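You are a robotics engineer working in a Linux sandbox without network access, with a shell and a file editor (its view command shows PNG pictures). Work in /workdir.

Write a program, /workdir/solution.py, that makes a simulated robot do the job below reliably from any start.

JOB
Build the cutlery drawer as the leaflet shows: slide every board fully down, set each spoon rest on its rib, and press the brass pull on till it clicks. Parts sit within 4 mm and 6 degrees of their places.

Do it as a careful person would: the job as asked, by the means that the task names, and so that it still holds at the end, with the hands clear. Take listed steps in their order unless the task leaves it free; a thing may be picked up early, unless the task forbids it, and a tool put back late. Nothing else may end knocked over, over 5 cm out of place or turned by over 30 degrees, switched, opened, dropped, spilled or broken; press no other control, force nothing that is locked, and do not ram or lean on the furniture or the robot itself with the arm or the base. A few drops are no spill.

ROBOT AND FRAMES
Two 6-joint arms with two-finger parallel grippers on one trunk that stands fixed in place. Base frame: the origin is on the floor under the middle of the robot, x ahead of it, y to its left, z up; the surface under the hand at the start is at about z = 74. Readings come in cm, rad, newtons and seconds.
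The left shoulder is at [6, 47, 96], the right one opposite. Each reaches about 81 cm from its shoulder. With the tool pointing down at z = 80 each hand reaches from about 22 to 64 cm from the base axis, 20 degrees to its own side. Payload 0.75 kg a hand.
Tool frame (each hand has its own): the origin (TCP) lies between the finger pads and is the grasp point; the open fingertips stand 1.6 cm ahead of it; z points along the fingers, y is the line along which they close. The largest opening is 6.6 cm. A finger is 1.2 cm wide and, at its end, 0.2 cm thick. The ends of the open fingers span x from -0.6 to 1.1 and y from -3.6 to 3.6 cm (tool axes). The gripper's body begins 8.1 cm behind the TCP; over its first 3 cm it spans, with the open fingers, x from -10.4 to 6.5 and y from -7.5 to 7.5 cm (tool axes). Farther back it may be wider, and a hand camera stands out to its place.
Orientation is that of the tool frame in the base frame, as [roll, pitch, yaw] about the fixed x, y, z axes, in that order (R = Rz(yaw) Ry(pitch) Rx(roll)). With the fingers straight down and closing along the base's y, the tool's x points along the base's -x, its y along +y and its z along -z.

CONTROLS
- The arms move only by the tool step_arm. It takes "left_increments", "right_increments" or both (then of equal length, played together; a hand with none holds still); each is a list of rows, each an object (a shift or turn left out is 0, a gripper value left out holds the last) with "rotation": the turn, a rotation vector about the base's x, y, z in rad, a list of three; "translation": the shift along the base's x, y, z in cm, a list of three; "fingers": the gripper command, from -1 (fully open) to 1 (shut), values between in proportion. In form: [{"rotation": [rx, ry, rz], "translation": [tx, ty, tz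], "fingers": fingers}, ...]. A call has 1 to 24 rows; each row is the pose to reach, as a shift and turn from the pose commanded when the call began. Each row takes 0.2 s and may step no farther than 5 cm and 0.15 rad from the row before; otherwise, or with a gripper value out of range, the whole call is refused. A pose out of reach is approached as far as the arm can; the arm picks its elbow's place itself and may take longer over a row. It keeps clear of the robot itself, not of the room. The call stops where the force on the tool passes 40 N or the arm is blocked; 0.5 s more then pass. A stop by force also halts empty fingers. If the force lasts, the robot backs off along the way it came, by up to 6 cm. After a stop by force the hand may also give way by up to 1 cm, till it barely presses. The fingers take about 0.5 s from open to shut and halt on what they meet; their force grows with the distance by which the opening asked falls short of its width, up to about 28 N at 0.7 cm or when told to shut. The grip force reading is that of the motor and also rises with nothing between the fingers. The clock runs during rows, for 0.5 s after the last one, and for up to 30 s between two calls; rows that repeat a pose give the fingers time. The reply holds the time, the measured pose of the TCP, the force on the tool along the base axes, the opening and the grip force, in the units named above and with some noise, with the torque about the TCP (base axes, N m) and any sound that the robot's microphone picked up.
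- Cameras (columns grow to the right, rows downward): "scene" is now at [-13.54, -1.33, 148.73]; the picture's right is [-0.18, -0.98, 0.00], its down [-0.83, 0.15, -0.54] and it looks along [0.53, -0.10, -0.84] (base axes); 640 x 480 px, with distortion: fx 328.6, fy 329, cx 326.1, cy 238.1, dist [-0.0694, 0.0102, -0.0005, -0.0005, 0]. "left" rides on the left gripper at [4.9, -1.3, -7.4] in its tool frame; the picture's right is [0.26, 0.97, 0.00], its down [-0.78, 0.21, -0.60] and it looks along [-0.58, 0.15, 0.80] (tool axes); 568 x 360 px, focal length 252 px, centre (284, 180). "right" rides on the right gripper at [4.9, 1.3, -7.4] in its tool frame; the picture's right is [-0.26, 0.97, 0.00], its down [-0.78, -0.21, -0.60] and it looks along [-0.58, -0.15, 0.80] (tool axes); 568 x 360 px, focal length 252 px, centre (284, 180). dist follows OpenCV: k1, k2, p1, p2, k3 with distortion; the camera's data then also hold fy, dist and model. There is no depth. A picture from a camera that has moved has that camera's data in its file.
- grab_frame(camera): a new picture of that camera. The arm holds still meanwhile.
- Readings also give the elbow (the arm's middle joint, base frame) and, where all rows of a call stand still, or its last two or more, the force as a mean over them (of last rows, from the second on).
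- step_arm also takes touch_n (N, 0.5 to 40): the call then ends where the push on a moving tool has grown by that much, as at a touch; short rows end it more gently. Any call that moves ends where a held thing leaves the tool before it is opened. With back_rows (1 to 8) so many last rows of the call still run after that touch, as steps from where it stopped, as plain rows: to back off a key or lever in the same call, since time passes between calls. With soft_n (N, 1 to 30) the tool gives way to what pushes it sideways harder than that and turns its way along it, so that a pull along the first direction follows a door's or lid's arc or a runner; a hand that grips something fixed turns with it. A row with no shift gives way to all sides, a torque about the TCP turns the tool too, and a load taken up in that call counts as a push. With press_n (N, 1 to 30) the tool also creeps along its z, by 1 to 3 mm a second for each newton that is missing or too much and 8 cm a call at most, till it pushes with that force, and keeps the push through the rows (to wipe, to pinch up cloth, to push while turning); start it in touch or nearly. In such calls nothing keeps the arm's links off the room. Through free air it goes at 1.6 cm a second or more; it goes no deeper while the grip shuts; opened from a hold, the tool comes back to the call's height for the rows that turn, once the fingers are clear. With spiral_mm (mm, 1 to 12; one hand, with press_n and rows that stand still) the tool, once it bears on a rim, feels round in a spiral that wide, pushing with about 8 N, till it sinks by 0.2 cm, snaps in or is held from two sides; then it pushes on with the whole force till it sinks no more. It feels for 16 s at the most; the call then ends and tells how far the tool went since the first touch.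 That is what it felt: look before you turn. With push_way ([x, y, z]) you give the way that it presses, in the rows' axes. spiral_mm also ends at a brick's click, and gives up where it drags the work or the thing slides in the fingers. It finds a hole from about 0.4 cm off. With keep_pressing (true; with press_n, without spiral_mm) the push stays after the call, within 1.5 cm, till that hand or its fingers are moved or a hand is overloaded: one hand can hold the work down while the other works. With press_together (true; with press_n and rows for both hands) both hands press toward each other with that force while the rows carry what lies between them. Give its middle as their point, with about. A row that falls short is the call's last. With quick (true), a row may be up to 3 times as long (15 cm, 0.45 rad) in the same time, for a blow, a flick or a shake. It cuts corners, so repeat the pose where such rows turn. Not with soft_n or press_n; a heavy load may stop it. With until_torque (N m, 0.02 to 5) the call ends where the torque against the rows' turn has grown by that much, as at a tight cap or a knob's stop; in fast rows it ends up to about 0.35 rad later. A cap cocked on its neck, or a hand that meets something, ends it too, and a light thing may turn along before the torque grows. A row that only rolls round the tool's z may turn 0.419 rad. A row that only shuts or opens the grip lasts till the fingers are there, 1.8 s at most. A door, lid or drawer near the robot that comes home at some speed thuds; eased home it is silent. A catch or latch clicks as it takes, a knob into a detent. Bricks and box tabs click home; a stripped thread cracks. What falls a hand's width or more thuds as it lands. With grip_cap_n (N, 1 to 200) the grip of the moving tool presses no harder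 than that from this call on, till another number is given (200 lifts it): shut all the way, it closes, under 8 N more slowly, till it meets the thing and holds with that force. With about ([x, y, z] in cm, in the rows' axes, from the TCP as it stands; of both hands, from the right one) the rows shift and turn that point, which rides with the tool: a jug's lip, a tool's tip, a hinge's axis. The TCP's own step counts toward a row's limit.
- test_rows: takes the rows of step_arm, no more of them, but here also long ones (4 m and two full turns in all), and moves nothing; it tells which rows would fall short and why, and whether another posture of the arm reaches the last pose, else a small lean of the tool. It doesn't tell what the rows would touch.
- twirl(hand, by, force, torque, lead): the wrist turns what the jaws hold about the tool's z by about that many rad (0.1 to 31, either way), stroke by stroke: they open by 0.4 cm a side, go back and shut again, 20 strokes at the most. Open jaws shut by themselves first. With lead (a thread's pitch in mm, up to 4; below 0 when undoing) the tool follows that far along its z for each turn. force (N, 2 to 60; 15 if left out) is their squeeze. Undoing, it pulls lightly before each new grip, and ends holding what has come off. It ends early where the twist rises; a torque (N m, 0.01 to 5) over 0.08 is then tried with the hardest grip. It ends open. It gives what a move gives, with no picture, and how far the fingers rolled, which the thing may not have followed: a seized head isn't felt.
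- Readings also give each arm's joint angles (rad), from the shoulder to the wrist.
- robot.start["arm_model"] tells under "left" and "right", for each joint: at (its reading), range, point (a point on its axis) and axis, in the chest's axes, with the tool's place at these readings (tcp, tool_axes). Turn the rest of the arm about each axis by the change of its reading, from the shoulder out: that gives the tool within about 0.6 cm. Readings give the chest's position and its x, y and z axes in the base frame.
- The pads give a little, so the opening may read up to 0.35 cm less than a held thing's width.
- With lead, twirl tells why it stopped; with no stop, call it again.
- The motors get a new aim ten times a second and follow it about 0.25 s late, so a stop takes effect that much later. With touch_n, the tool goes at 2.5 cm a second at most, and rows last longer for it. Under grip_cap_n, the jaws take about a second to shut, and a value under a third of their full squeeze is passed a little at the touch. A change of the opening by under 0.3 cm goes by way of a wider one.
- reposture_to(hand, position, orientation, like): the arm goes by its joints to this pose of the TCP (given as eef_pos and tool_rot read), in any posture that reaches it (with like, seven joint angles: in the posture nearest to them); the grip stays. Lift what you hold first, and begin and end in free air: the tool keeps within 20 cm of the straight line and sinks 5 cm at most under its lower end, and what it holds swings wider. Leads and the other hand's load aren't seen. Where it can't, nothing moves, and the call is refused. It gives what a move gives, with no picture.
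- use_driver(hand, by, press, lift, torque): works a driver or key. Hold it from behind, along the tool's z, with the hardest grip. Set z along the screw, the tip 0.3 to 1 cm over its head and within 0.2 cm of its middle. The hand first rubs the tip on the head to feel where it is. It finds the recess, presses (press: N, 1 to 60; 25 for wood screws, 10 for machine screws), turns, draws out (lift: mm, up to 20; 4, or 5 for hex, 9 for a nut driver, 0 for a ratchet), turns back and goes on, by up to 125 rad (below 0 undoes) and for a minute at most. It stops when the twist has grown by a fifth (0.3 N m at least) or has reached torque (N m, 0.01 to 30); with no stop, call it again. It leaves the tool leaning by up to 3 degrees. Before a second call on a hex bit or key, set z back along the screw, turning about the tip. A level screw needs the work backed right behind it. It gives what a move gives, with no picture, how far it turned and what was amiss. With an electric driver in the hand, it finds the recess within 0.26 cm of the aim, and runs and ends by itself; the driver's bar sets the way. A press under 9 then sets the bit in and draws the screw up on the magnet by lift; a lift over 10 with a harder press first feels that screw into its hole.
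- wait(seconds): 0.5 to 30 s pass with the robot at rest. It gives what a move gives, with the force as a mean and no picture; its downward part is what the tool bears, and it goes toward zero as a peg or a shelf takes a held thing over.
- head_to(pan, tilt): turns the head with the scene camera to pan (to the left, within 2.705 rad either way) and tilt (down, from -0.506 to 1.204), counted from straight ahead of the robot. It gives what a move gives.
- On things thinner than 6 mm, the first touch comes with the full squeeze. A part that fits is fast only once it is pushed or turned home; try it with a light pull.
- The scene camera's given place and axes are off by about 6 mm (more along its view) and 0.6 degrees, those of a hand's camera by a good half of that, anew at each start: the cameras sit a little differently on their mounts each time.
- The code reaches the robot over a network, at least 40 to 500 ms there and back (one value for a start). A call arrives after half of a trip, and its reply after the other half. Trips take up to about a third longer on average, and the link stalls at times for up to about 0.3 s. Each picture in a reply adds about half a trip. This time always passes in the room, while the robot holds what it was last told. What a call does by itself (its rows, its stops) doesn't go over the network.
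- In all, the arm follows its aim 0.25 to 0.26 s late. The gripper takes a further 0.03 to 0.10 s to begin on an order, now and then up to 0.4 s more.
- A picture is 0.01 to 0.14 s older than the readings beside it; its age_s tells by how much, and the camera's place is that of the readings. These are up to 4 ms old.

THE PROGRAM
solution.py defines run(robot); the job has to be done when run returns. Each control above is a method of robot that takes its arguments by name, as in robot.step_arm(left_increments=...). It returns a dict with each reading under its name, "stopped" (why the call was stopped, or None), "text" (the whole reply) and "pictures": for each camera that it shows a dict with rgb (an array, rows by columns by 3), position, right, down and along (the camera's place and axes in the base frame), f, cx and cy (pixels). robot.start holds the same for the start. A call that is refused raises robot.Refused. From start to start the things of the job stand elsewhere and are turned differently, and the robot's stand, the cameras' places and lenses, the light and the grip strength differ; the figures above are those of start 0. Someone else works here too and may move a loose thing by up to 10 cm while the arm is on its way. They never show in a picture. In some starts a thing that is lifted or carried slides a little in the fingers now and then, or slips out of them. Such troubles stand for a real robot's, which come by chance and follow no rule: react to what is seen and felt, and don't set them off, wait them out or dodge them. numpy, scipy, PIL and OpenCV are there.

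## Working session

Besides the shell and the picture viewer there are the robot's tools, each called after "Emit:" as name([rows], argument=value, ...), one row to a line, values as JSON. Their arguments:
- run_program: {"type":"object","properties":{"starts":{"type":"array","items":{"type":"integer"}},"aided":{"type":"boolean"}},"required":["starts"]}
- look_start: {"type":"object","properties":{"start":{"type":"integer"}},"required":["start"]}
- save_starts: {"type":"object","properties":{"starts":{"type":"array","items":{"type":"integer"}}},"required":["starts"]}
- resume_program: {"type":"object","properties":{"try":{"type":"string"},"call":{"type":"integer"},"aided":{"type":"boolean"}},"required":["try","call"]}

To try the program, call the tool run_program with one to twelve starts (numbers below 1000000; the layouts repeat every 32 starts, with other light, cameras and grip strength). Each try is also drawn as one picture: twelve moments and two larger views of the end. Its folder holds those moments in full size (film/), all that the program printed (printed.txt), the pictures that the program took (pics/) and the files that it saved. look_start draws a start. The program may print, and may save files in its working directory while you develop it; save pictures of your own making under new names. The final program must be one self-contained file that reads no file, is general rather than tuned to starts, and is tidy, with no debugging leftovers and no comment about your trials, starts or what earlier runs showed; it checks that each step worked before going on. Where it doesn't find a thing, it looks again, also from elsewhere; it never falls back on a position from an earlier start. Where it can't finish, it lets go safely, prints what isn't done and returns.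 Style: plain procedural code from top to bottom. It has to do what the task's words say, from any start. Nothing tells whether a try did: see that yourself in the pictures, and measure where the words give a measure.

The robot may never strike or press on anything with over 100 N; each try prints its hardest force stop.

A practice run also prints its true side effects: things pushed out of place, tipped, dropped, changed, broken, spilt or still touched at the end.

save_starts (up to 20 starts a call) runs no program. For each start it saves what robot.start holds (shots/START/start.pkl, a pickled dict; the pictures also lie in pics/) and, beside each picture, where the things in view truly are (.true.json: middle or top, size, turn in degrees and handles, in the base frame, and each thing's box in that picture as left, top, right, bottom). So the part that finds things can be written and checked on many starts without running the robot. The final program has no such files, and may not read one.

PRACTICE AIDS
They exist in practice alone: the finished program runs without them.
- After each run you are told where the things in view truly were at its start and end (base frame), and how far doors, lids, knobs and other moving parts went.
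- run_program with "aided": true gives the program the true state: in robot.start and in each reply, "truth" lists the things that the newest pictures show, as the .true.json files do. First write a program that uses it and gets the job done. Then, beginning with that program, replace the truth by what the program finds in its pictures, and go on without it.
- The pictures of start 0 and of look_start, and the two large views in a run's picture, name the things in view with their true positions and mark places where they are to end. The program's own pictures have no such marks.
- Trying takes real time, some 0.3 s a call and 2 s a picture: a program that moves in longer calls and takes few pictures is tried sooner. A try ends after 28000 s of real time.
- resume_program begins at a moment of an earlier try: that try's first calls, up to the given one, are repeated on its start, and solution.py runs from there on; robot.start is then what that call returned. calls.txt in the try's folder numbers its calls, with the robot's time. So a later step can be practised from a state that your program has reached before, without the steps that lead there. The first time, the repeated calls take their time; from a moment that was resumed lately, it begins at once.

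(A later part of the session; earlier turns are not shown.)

Emit:
run_program(starts=[98,99,104,106,111,114,119,121,36,8,115,126], aided=true)

```text
start 98: the program ran to its end; ended at 1922 s after 860 calls; force stops 0; side effects: none; picture: runs/032_start98/film.png
truly, at the start (base frame, cm): drawer shell middle [41.5, -4.3, 77.5], turned -92.0 degrees; grooved end board middle [39.5, 36.5, 77.6], turned -90.0 degrees; grooved end board middle [39.5, 32.5, 77.6], turned -90.0 degrees; long divider middle [39.5, 28.5, 77.0], turned 0.0 degrees; long divider middle [39.5, 24.7, 77.0], turned 0.0 degrees; long divider middle [39.5, 20.9, 77.0], turned 0.0 degrees; cross divider middle [42.5, -30.0, 77.0], turned -90.0 degrees; cross divider middle [42.5, -33.8, 77.0], turned -90.0 degrees; spoon rest middle [32.4, -45.0, 75.3], turned 157.0 degrees; spoon rest middle [31.1, -38.3, 75.3], turned 7.0 degrees; spoon rest middle [23.4, -45.0, 75.3], turned 178.0 degrees; spoon rest middle [62.0, -15.0, 75.3], turned -149.0 degrees; drawer front middle [61.8, -36.6, 78.2], turned 173.0 degrees; edge pull middle [52.3, -47.3, 74.8], turned -165.0 degrees
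truly, at the end (base frame, cm): drawer shell middle [36.3, -7.8, 77.5], turned -88.0 degrees; grooved end board middle [35.7, 8.2, 77.9], turned -88.0 degrees; grooved end board middle [36.9, -23.0, 77.9], turned 92.0 degrees; long divider middle [30.8, -7.6, 77.3], turned -88.0 degrees; long divider middle [36.3, -7.4, 77.3], turned -88.0 degrees; long divider middle [41.7, -7.3, 77.3], turned -88.0 degrees; cross divider middle [36.4, -11.6, 77.3], turned -88.0 degrees; cross divider middle [36.6, -17.1, 77.3], turned -88.0 degrees; spoon rest middle [44.2, 1.9, 76.2], turned 92.0 degrees; spoon rest middle [38.8, 1.7, 76.2], turned 92.0 degrees; spoon rest middle [27.8, 1.3, 76.2], turned -88.0 degrees; spoon rest middle [33.3, 1.5, 76.2], turned -87.0 degrees; drawer front middle [37.1, -25.7, 78.3], turned -88.0 degrees; edge pull middle [37.2, -27.2, 81.6], turned -88.0 degrees
The drawer is built.

start 99: the program ran to its end; ended at 1713 s after 775 calls; force stops 0; side effects: none; picture: runs/032_start99/film.png
truly, at the start (base frame, cm): drawer shell middle [35.9, -2.8, 77.5], turned -94.0 degrees; grooved end board middle [39.5, 36.5, 77.6], turned -90.0 degrees; grooved end board middle [39.5, 32.5, 77.6], turned -90.0 degrees; long divider middle [39.5, 28.5, 77.0], turned 0.0 degrees; long divider middle [39.5, 24.7, 77.0], turned 0.0 degrees; long divider middle [39.5, 20.9, 77.0], turned 0.0 degrees; cross divider middle [42.5, -30.0, 77.0], turned -90.0 degrees; cross divider middle [42.5, -33.8, 77.0], turned -90.0 degrees; spoon rest middle [28.3, -51.6, 75.3], turned 5.0 degrees; spoon rest middle [55.9, -19.4, 75.3], turned -50.0 degrees; spoon rest middle [40.1, -46.4, 75.3], turned 164.0 degrees; spoon rest middle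 [53.9, -50.6, 75.3], turned -123.0 degrees; drawer front middle [64.0, -42.7, 78.2], turned -4.0 degrees; edge pull middle [57.6, -26.9, 74.8], turned -15.0 degrees; drawer leaflet middle [74.0, 2.9, 87.3], turned -90.0 degrees
truly, at the end (base frame, cm): drawer shell middle [35.2, -7.3, 77.5], turned -91.0 degrees; grooved end board middle [35.7, 8.6, 77.9], turned -91.0 degrees; grooved end board middle [34.8, -22.5, 77.9], turned 89.0 degrees; long divider middle [29.8, -6.8, 77.3], turned -92.0 degrees; long divider middle [35.3, -7.0, 77.3], turned -92.0 degrees; long divider middle [40.7, -7.1, 77.3], turned -92.0 degrees; cross divider middle [35.1, -11.2, 77.3], turned -91.0 degrees; cross divider middle [35.0, -16.7, 77.3], turned -91.0 degrees; spoon rest middle [38.4, 2.0, 76.2], turned 88.0 degrees; spoon rest middle [27.3, 2.3, 76.2], turned -92.0 degrees; spoon rest middle [43.8, 1.8, 76.2], turned 89.0 degrees; spoon rest middle [32.9, 2.1, 76.2], turned -91.0 degrees; drawer front middle [34.9, -25.3, 78.3], turned -91.0 degrees; edge pull middle [34.8, -26.7, 81.6], turned -91.0 degrees
The drawer is built.

start 104: the program ran to its end; ended at 2489 s after 1078 calls; force stops 1, the hardest at 50 N; side effects: none; picture: runs/032_start104/film.png
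truly, at the start (base frame, cm): drawer shell middle [51.3, -5.0, 77.5], turned 90.0 degrees; grooved end board middle [49.5, 36.5, 77.6], turned -90.0 degrees; grooved end board middle [49.5, 32.5, 77.6], turned -90.0 degrees; long divider middle [49.5, 28.5, 77.0], turned 0.0 degrees; long divider middle [49.5, 24.7, 77.0], turned 0.0 degrees; long divider middle [49.5, 20.9, 77.0], turned 0.0 degrees; cross divider middle [52.5, -30.0, 77.0], turned -90.0 degrees; cross divider middle [52.5, -33.8, 77.0], turned -90.0 degrees; spoon rest middle [67.0, -48.5, 75.3], turned -99.0 degrees; spoon rest middle [38.3, -49.6, 75.3], turned -63.0 degrees; spoon rest middle [59.9, -44.8, 75.3], turned 101.0 degrees; spoon rest middle [58.9, -54.9, 75.3], turned -152.0 degrees; drawer front middle [52.5, -38.5, 78.8], turned -90.0 degrees; edge pull middle [47.0, -46.6, 74.8], turned -1.0 degrees
truly, at the end (base frame, cm): drawer shell middle [35.0, -10.9, 78.3], turned -95.0 degrees; grooved end board middle [33.6, -26.0, 78.6], turned 85.0 degrees; grooved end board middle [36.2, 4.9, 78.9], turned -95.0 degrees; long divider middle [40.3, -11.0, 78.8], turned -95.0 degrees; long divider middle [29.5, -10.1, 77.5], turned -95.0 degrees; long divider middle [34.9, -10.5, 78.1], turned -95.0 degrees; cross divider middle [34.6, -14.7, 78.1], turned -95.0 degrees; cross divider middle [34.2, -20.2, 78.0], turned -95.0 degrees; spoon rest middle [38.4, -1.8, 77.4], turned -95.0 degrees; spoon rest middle [33.0, -1.3, 76.8], turned -95.0 degrees; spoon rest middle [43.8, -5.1, 78.0], turned 0.0 degrees; spoon rest middle [27.8, -0.9, 76.2], turned -95.0 degrees; drawer front middle [33.4, -28.8, 79.0], turned -94.0 degrees; edge pull middle [47.0, -46.6, 74.8], turned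 -1.0 degrees
Not done: 1 x front, 1 x pull

start 106: the program ran to its end; ended at 2646 s after 1231 calls; force stops 0; side effects: none; picture: runs/032_start106/film.png
truly, at the start (base frame, cm): drawer shell middle [50.8, -0.3, 77.5], turned -88.0 degrees; grooved end board middle [39.5, 36.5, 77.6], turned -90.0 degrees; grooved end board middle [39.5, 32.5, 77.6], turned -90.0 degrees; long divider middle [39.5, 28.5, 77.0], turned 0.0 degrees; long divider middle [39.5, 24.7, 77.0], turned 0.0 degrees; long divider middle [39.5, 20.9, 77.0], turned 0.0 degrees; cross divider middle [42.5, -30.0, 77.0], turned -90.0 degrees; cross divider middle [42.5, -33.8, 77.0], turned -90.0 degrees; spoon rest middle [28.3, -49.5, 75.3], turned -146.0 degrees; spoon rest middle [35.5, -49.7, 75.3], turned 121.0 degrees; spoon rest middle [66.1, -40.0, 75.3], turned 110.0 degrees; spoon rest middle [43.9, -47.8, 75.3], turned 62.0 degrees; drawer front middle [42.5, -38.5, 78.8], turned -90.0 degrees; edge pull middle [25.5, -33.0, 75.8], turned -90.0 degrees
truly, at the end (base frame, cm): drawer shell middle [41.1, -8.3, 77.5], turned -86.0 degrees; grooved end board middle [40.1, 7.6, 77.9], turned -86.0 degrees; grooved end board middle [42.1, -23.5, 77.9], turned 94.0 degrees; long divider middle [35.7, -8.3, 77.3], turned -86.0 degrees; long divider middle [41.1, -8.0, 77.3], turned -86.0 degrees; long divider middle [46.5, -7.6, 77.3], turned -86.0 degrees; cross divider middle [41.3, -12.2, 77.3], turned -86.0 degrees; cross divider middle [41.7, -17.6, 77.3], turned 94.0 degrees; spoon rest middle [48.7, 1.6, 76.2], turned -86.0 degrees; spoon rest middle [43.4, 1.2, 76.2], turned 94.0 degrees; spoon rest middle [32.4, 0.5, 76.2], turned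 -86.0 degrees; spoon rest middle [37.9, 0.9, 76.2], turned 94.0 degrees; drawer front middle [42.3, -26.2, 78.3], turned -86.0 degrees; edge pull middle [42.4, -27.7, 81.6], turned -86.0 degrees
The drawer is built.

start 111: the program ran to its end; ended at 1802 s after 806 calls; force stops 0; side effects: none; picture: runs/032_start111/film.png
truly, at the start (base frame, cm): drawer shell middle [42.5, 4.5, 77.5], turned -2.0 degrees; grooved end board middle [39.5, 36.5, 77.6], turned -90.0 degrees; grooved end board middle [39.5, 32.5, 77.6], turned -90.0 degrees; long divider middle [39.5, 28.5, 77.0], turned 0.0 degrees; long divider middle [39.5, 24.7, 77.0], turned 0.0 degrees; long divider middle [39.5, 20.9, 77.0], turned 0.0 degrees; cross divider middle [42.5, -30.0, 77.0], turned -90.0 degrees; cross divider middle [42.5, -33.8, 77.0], turned -90.0 degrees; spoon rest middle [41.9, -19.9, 75.3], turned -121.0 degrees; spoon rest middle [29.3, -54.2, 75.3], turned 119.0 degrees; spoon rest middle [54.9, -17.3, 75.3], turned -158.0 degrees; spoon rest middle [40.8, -13.6, 75.3], turned -9.0 degrees; drawer front middle [53.1, -49.0, 78.2], turned 102.0 degrees; edge pull middle [26.9, -13.2, 74.8], turned 158.0 degrees
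truly, at the end (base frame, cm): drawer shell middle [47.9, -2.7, 77.5], turned -79.0 degrees; grooved end board middle [44.7, 13.0, 77.9], turned -79.0 degrees; grooved end board middle [50.9, -17.6, 77.9], turned 101.0 degrees; long divider middle [47.8, -2.4, 77.3], turned -78.0 degrees; long divider middle [53.2, -1.3, 77.3], turned -78.0 degrees; long divider middle [42.5, -3.4, 77.3], turned -78.0 degrees; cross divider middle [48.7, -6.4, 77.3], turned -79.0 degrees; cross divider middle [49.8, -11.8, 77.3], turned 101.0 degrees; spoon rest middle [48.6, 7.0, 76.2], turned -78.0 degrees; spoon rest middle [37.9, 4.9, 76.2], turned 101.0 degrees; spoon rest middle [54.0, 8.1, 76.2], turned 102.0 degrees; spoon rest middle [43.2, 5.9, 76.2], turned 102.0 degrees; drawer front middle [51.4, -20.3, 78.3], turned -79.0 degrees; edge pull middle [51.7, -21.7, 81.6], turned -78.0 degrees
The drawer is built.

start 114: the program ran to its end; ended at 2799 s after 1278 calls; force stops 22, the hardest at 55 N; side effects: cutlery front is still touched; picture: runs/032_start114/film.png
truly, at the start (base frame, cm): drawer shell middle [40.3, -3.5, 77.5], turned -95.0 degrees; grooved end board middle [39.5, 36.5, 77.6], turned -90.0 degrees; grooved end board middle [39.5, 32.5, 77.6], turned -90.0 degrees; long divider middle [39.5, 28.5, 77.0], turned 0.0 degrees; long divider middle [39.5, 24.7, 77.0], turned 0.0 degrees; long divider middle [39.5, 20.9, 77.0], turned 0.0 degrees; cross divider middle [42.5, -30.0, 77.0], turned -90.0 degrees; cross divider middle [42.5, -33.8, 77.0], turned -90.0 degrees; spoon rest middle [35.4, -49.1, 75.3], turned 175.0 degrees; spoon rest middle [63.2, -36.5, 75.3], turned -59.0 degrees; spoon rest middle [61.4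, -25.5, 75.3], turned 102.0 degrees; spoon rest middle [42.9, -51.0, 75.3], turned 160.0 degrees; drawer front middle [42.5, -38.5, 78.8], turned -90.0 degrees; edge pull middle [26.2, -28.0, 75.0], turned 174.0 degrees; drawer leaflet middle [76.5, -5.9, 87.3], turned -87.0 degrees
truly, at the end (base frame, cm): drawer shell middle [39.2, -5.0, 77.5], turned 132.0 degrees; grooved end board middle [49.8, -17.0, 77.9], turned 132.0 degrees; grooved end board middle [29.0, 6.3, 77.9], turned -48.0 degrees; long divider middle [43.4, -1.7, 77.3], turned 132.0 degrees; long divider middle [39.4, -5.3, 77.3], turned 132.0 degrees; long divider middle [35.3, -9.0, 77.3], turned 132.0 degrees; cross divider middle [36.6, -2.2, 77.3], turned 132.0 degrees; cross divider middle [32.9, 1.9, 77.3], turned 132.0 degrees; spoon rest middle [47.4, -10.2, 76.2], turned 132.0 degrees; spoon rest middle [39.3, -17.5, 76.2], turned 132.0 degrees; spoon rest middle [51.6, -6.5, 76.2], turned 132.0 degrees; spoon rest middle [43.4, -13.9, 76.2], turned -48.0 degrees; drawer front middle [20.5, 14.1, 81.1], turned 180.0 degrees; edge pull middle [26.2, -28.0, 75.0], turned 174.0 degrees
Not done: 1 x front, 1 x pull

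start 119: the program ran to its end; ended at 1524 s after 608 calls; force stops 0; side effects: none; picture: runs/032_start119/film.png
truly, at the start (base frame, cm): drawer shell middle [36.4, -2.6, 77.5], turned -99.0 degrees; grooved end board middle [39.5, 36.5, 77.6], turned -90.0 degrees; grooved end board middle [39.5, 32.5, 77.6], turned -90.0 degrees; long divider middle [39.5, 28.5, 77.0], turned 0.0 degrees; long divider middle [39.5, 24.7, 77.0], turned 0.0 degrees; long divider middle [39.5, 20.9, 77.0], turned 0.0 degrees; cross divider middle [42.5, -30.0, 77.0], turned -90.0 degrees; cross divider middle [42.5, -33.8, 77.0], turned -90.0 degrees; spoon rest middle [34.6, -48.2, 75.3], turned 27.0 degrees; spoon rest middle [66.0, -33.3, 75.3], turned 159.0 degrees; spoon rest middle [39.6, -58.7, 75.3], turned 109.0 degrees; spoon rest middle [56.1, -45.4, 75.3], turned 73.0 degrees; drawer front middle [42.5, -38.5, 78.8], turned -90.0 degrees; edge pull middle [25.5, -33.0, 75.8], turned -90.0 degrees; drawer leaflet middle [67.9, 2.1, 87.3], turned -95.0 degrees
truly, at the end (base frame, cm): drawer shell middle [40.9, -3.8, 77.5], turned -117.0 degrees; grooved end board middle [48.2, 10.4, 77.9], turned -117.0 degrees; grooved end board middle [68.2, 45.8, 74.4], turned 4.0 degrees; long divider middle [39.5, 28.5, 77.0], turned 0.0 degrees; long divider middle [39.5, 24.7, 77.0], turned 0.0 degrees; long divider middle [39.5, 20.9, 77.0], turned 0.0 degrees; cross divider middle [42.5, -30.0, 77.0], turned -90.0 degrees; cross divider middle [42.5, -33.8, 77.0], turned -90.0 degrees; spoon rest middle [39.9, -48.5, 75.3], turned 91.0 degrees; spoon rest middle [60.9, -55.1, 75.3], turned 120.0 degrees; spoon rest middle [32.2, -55.9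, 75.3], turned 61.0 degrees; spoon rest middle [61.1, -45.1, 75.3], turned 136.0 degrees; drawer front middle [42.5, -38.5, 78.8], turned -90.0 degrees; edge pull middle [49.8, -54.4, 74.8], turned -74.0 degrees
Not done: 1 x end board, 3 x long divider, 2 x cross divider, 4 x spoon rest, 1 x front, 1 x pull

start 121: the program ran to its end; ended at 2406 s after 1152 calls; force stops 0; side effects: none; picture: runs/032_start121/film.png
truly, at the start (base frame, cm): drawer shell middle [43.6, 2.7, 77.5], turned -173.0 degrees; grooved end board middle [44.5, 36.5, 77.6], turned -90.0 degrees; grooved end board middle [44.5, 32.5, 77.6], turned -90.0 degrees; long divider middle [44.5, 28.5, 77.0], turned 0.0 degrees; long divider middle [44.5, 24.7, 77.0], turned 0.0 degrees; long divider middle [44.5, 20.9, 77.0], turned 0.0 degrees; cross divider middle [47.5, -30.0, 77.0], turned -90.0 degrees; cross divider middle [47.5, -33.8, 77.0], turned -90.0 degrees; spoon rest middle [68.5, -37.8, 75.3], turned 12.0 degrees; spoon rest middle [31.6, -45.7, 75.3], turned -133.0 degrees; spoon rest middle [29.8, -17.5, 75.3], turned -104.0 degrees; spoon rest middle [50.0, -20.1, 75.3], turned -31.0 degrees; drawer front middle [47.5, -38.5, 78.8], turned -90.0 degrees; edge pull middle [48.0, -60.7, 74.8], turned -103.0 degrees
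truly, at the end (base frame, cm): drawer shell middle [40.2, -6.6, 77.5], turned -41.0 degrees; grooved end board middle [51.7, -16.5, 77.9], turned 139.0 degrees; grooved end board middle [28.2, 3.9, 77.9], turned -41.0 degrees; long divider middle [36.4, -10.5, 77.3], turned -41.0 degrees; long divider middle [40.0, -6.4, 77.3], turned -41.0 degrees; long divider middle [43.6, -2.2, 77.3], turned -41.0 degrees; cross divider middle [43.1, -9.1, 77.3], turned -41.0 degrees; cross divider middle [47.3, -12.7, 77.3], turned -41.0 degrees; spoon rest middle [35.0, 1.8, 76.2], turned 139.0 degrees; spoon rest middle [27.9, -6.5, 76.2], turned -41.0 degrees; spoon rest middle [31.3, -2.5, 76.2], turned 139.0 degrees; spoon rest middle [38.6, 5.8, 76.2], turned -41.0 degrees; drawer front middle [53.9, -18.2, 78.4], turned -41.0 degrees; edge pull middle [54.9, -19.1, 81.7], turned -41.0 degrees
The drawer is built.

start 36: the program ran to its end; ended at 1965 s after 911 calls; force stops 0; side effects: none; picture: runs/032_start36/film.png
truly, at the start (base frame, cm): drawer shell middle [44.8, -2.1, 77.5], turned -94.0 degrees; grooved end board middle [39.5, 36.5, 77.6], turned -90.0 degrees; grooved end board middle [39.5, 32.5, 77.6], turned -90.0 degrees; long divider middle [39.5, 28.5, 77.0], turned 0.0 degrees; long divider middle [39.5, 24.7, 77.0], turned 0.0 degrees; long divider middle [39.5, 20.9, 77.0], turned 0.0 degrees; cross divider middle [42.5, -30.0, 77.0], turned -90.0 degrees; cross divider middle [42.5, -33.8, 77.0], turned -90.0 degrees; spoon rest middle [35.2, -45.6, 75.3], turned -64.0 degrees; spoon rest middle [64.6, -37.0, 75.3], turned 83.0 degrees; spoon rest middle [34.7, -58.6, 75.3], turned 130.0 degrees; spoon rest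 middle [52.7, -49.6, 75.3], turned -45.0 degrees; drawer front middle [42.5, -38.5, 78.8], turned -90.0 degrees; edge pull middle [24.2, -21.4, 74.8], turned -129.0 degrees; drawer leaflet middle [73.8, -3.6, 87.3], turned -99.0 degrees
truly, at the end (base frame, cm): drawer shell middle [43.7, -8.7, 77.5], turned -89.0 degrees; grooved end board middle [43.6, 7.3, 77.9], turned -89.0 degrees; grooved end board middle [44.1, -23.9, 77.9], turned 91.0 degrees; long divider middle [38.4, -8.3, 77.3], turned -89.0 degrees; long divider middle [43.8, -8.3, 77.3], turned -89.0 degrees; long divider middle [49.3, -8.2, 77.3], turned -89.0 degrees; cross divider middle [43.9, -12.5, 77.3], turned -89.0 degrees; cross divider middle [44.0, -18.0, 77.3], turned 91.0 degrees; spoon rest middle [41.1, 0.7, 76.2], turned 91.0 degrees; spoon rest middle [35.6, 0.6, 76.2], turned 91.0 degrees; spoon rest middle [46.5, 0.8, 76.2], turned 91.0 degrees; spoon rest middle [51.9, 0.8, 76.2], turned -89.0 degrees; drawer front middle [44.1, -26.6, 78.3], turned -89.0 degrees; edge pull middle [44.1, -28.1, 81.6], turned -90.0 degrees
The drawer is built.

start 8: the program ran to its end; ended at 3123 s after 1359 calls; force stops 6, the hardest at 43 N; side effects: none; picture: runs/032_start8/film.png
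truly, at the start (base frame, cm): drawer shell middle [51.3, -5.0, 77.5], turned 90.0 degrees; grooved end board middle [49.5, 36.5, 77.6], turned -90.0 degrees; grooved end board middle [49.5, 32.5, 77.6], turned -90.0 degrees; long divider middle [49.5, 28.5, 77.0], turned 0.0 degrees; long divider middle [49.5, 24.7, 77.0], turned 0.0 degrees; long divider middle [49.5, 20.9, 77.0], turned 0.0 degrees; cross divider middle [52.5, -30.0, 77.0], turned -90.0 degrees; cross divider middle [52.5, -33.8, 77.0], turned -90.0 degrees; spoon rest middle [67.0, -48.5, 75.3], turned -99.0 degrees; spoon rest middle [38.3, -49.6, 75.3], turned -63.0 degrees; spoon rest middle [59.9, -44.8, 75.3], turned 101.0 degrees; spoon rest middle [58.9, -54.9, 75.3], turned -152.0 degrees; drawer front middle [52.5, -38.5, 78.8], turned -90.0 degrees; edge pull middle [47.0, -46.6, 74.8], turned -1.0 degrees
truly, at the end (base frame, cm): drawer shell middle [37.1, -8.8, 77.5], turned -72.0 degrees; grooved end board middle [41.8, -23.1, 77.9], turned 108.0 degrees; grooved end board middle [32.0, 6.4, 77.9], turned -72.0 degrees; long divider middle [36.9, -8.3, 77.3], turned -72.0 degrees; long divider middle [42.1, -6.6, 77.3], turned -72.0 degrees; long divider middle [31.7, -10.0, 77.3], turned -72.0 degrees; cross divider middle [38.3, -12.3, 77.3], turned -72.0 degrees; cross divider middle [40.0, -17.6, 77.3], turned 108.0 degrees; spoon rest middle [36.7, 1.0, 76.2], turned -72.0 degrees; spoon rest middle [31.5, -0.7, 76.2], turned -72.0 degrees; spoon rest middle [41.9, 2.7, 76.2], turned -72.0 degrees; spoon rest middle [26.4, -2.3, 76.2], turned -72.0 degrees; drawer front middle [42.7, -25.8, 78.5], turned -72.0 degrees; edge pull middle [47.0, -46.6, 74.8], turned -1.0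 degrees
Not done: 1 x front, 1 x pull

start 115: the program ran to its end; ended at 1905 s after 771 calls; force stops 0; side effects: none; picture: runs/032_start115/film.png
truly, at the start (base frame, cm): drawer shell middle [52.8, -2.2, 77.5], turned 124.0 degrees; grooved end board middle [49.5, 36.5, 77.6], turned -90.0 degrees; grooved end board middle [49.5, 32.5, 77.6], turned -90.0 degrees; long divider middle [49.5, 28.5, 77.0], turned 0.0 degrees; long divider middle [49.5, 24.7, 77.0], turned 0.0 degrees; long divider middle [49.5, 20.9, 77.0], turned 0.0 degrees; cross divider middle [52.5, -30.0, 77.0], turned -90.0 degrees; cross divider middle [52.5, -33.8, 77.0], turned -90.0 degrees; spoon rest middle [33.1, -41.8, 75.3], turned -137.0 degrees; spoon rest middle [35.9, -27.6, 75.3], turned -116.0 degrees; spoon rest middle [69.1, -36.9, 75.3], turned 167.0 degrees; spoon rest middle [56.4, -48.2, 75.3], turned -3.0 degrees; drawer front middle [52.5, -38.5, 78.8], turned -90.0 degrees; edge pull middle [39.6, -56.9, 74.8], turned -48.0 degrees
truly, at the end (base frame, cm): drawer shell middle [41.3, -9.7, 77.5], turned -27.0 degrees; grooved end board middle [54.9, -16.5, 77.9], turned 153.0 degrees; grooved end board middle [27.0, -2.5, 77.9], turned -27.0 degrees; long divider middle [43.4, -4.6, 77.3], turned -27.0 degrees; long divider middle [38.5, -14.4, 77.3], turned -27.0 degrees; long divider middle [40.9, -9.5, 77.3], turned -27.0 degrees; cross divider middle [44.7, -11.4, 77.3], turned -27.0 degrees; cross divider middle [49.6, -13.9, 77.3], turned -27.0 degrees; spoon rest middle [31.7, -7.9, 76.2], turned -26.0 degrees; spoon rest middle [34.2, -3.0, 76.2], turned -26.0 degrees; spoon rest middle [36.6, 1.8, 76.2], turned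 153.0 degrees; spoon rest middle [29.3, -12.7, 76.2], turned 154.0 degrees; drawer front middle [57.3, -17.8, 78.4], turned -26.0 degrees; edge pull middle [58.5, -18.3, 81.7], turned -26.0 degrees
The drawer is built.

start 126: the program ran to its end; ended at 2587 s after 1392 calls; force stops 0; side effects: none; picture: runs/032_start126/film.png
truly, at the start (base frame, cm): drawer shell middle [42.2, -5.5, 77.5], turned -180.0 degrees; grooved end board middle [39.5, 36.5, 77.6], turned -90.0 degrees; grooved end board middle [39.5, 32.5, 77.6], turned -90.0 degrees; long divider middle [39.5, 28.5, 77.0], turned 0.0 degrees; long divider middle [39.5, 24.7, 77.0], turned 0.0 degrees; long divider middle [39.5, 20.9, 77.0], turned 0.0 degrees; cross divider middle [42.5, -30.0, 77.0], turned -90.0 degrees; cross divider middle [42.5, -33.8, 77.0], turned -90.0 degrees; spoon rest middle [34.7, -48.0, 75.3], turned 11.0 degrees; spoon rest middle [38.5, -23.5, 75.3], turned -144.0 degrees; spoon rest middle [60.9, -20.4, 75.3], turned 85.0 degrees; spoon rest middle [24.5, -22.1, 75.3], turned 45.0 degrees; drawer front middle [46.9, -49.7, 78.4], turned -178.0 degrees; edge pull middle [51.4, -22.7, 74.8], turned -16.0 degrees; drawer leaflet middle [76.3, -8.9, 87.3], turned -93.0 degrees
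truly, at the end (base frame, cm): drawer shell middle [34.2, -6.5, 77.5], turned -95.0 degrees; grooved end board middle [32.9, -21.6, 77.9], turned 85.0 degrees; grooved end board middle [35.6, 9.5, 77.9], turned -95.0 degrees; long divider middle [28.8, -5.7, 77.3], turned -95.0 degrees; long divider middle [34.2, -6.1, 77.3], turned -95.0 degrees; long divider middle [39.7, -6.6, 77.3], turned -95.0 degrees; cross divider middle [33.9, -10.3, 77.3], turned -95.0 degrees; cross divider middle [33.4, -15.8, 77.3], turned -95.0 degrees; spoon rest middle [37.9, 2.6, 76.2], turned 85.0 degrees; spoon rest middle [43.2, 2.2, 76.2], turned -95.0 degrees; spoon rest middle [32.2, 3.1, 76.2], turned 85.0 degrees; spoon rest middle [26.9, 3.6, 76.2], turned -94.0 degrees; drawer front middle [32.8, -24.3, 78.3], turned -95.0 degrees; edge pull middle [32.6, -25.8, 81.6], turned -94.0 degrees
The drawer is built.
```

```bash
cd /workdir; cat top.txt | tail -20; ls runs | tail -15; wc -l src/*.py; cat sh.sh
```

```text
    2 root      20   0       0      0      0 S   0.0   0.0   0:00.10 kthreadd
    3 root      20   0       0      0      0 S   0.0   0.0   0:00.00 pool_work+
00:37:18
%Cpu(s): 20.0 us, 33.3 sy,  0.0 ni, 44.4 id,  2.2 wa,  0.0 hi,  0.0 si,  0.0 st 
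 7470 agent     20   0  584852 200328  57292 R  90.7   4.9   8:49.01 python3.13
    1 root      10 -10   71864  16360   9632 S   0.0   0.4   2:36.84 process_a+
    2 root      20   0       0      0      0 S   0.0   0.0   0:00.10 kthreadd
    3 root      20   0       0      0      0 S   0.0   0.0   0:00.00 pool_work+
00:39:19
%Cpu(s):  0.0 us,  2.4 sy,  0.0 ni, 97.6 id,  0.0 wa,  0.0 hi,  0.0 si,  0.0 st 
    1 root      10 -10   71288  15788   9632 S   0.0   0.4   2:37.25 process_a+
    2 root      20   0       0      0      0 S   0.0   0.0   0:00.10 kthreadd
    3 root      20   0       0      0      0 S   0.0   0.0   0:00.00 pool_work+
    4 root       0 -20       0      0      0 I   0.0   0.0   0:00.00 kworker/R+
00:41:19
%Cpu(s):  0.0 us,  2.4 sy,  0.0 ni, 97.6 id,  0.0 wa,  0.0 hi,  0.0 si,  0.0 st 
    1 root      10 -10   69004  13964   9632 S   0.0   0.3   2:41.47 process_a+
    2 root      20   0       0      0      0 S   0.0   0.0   0:00.10 kthreadd
    3 root      20   0       0      0      0 S   0.0   0.0   0:00.00 pool_work+
    4 root       0 -20       0      0      0 I   0.0   0.0   0:00.00 kworker/R+
031_start100
031_start96
031_start97
032_start104
032_start106
032_start111
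032_start114
032_start115
032_start119
032_start121
032_start126
032_start36
032_start8
032_start98
032_start99
   175 src/a_geometry.py
   160 src/b_shapes.py
   148 src/c_estimate.py
   275 src/d_vision.py
   104 src/dev.py
    95 src/e_track.py
   165 src/e_yfind.py
   244 src/f_motion.py
   294 src/g_plan.py
   173 src/h_skills.py
   318 src/i_seat.py
   163 src/j_survey.py
   113 src/y_run.py
  2427 total
#!/bin/sh
# sh.sh run [from to]: compact log
grep -v "look#\|CHECKP" /workdir/runs/$1*/log.txt -h | awk -F'[][]' -v a=${2:-0} -v b=${3:-99999} '$2>=a && $2<=b' | sed 's/ \[[-0-9., ]*\]$//; s/roll/r/; s/inhand/ih/; s/ cpu.*//; s/  */ /g' | cut -c1-140
```

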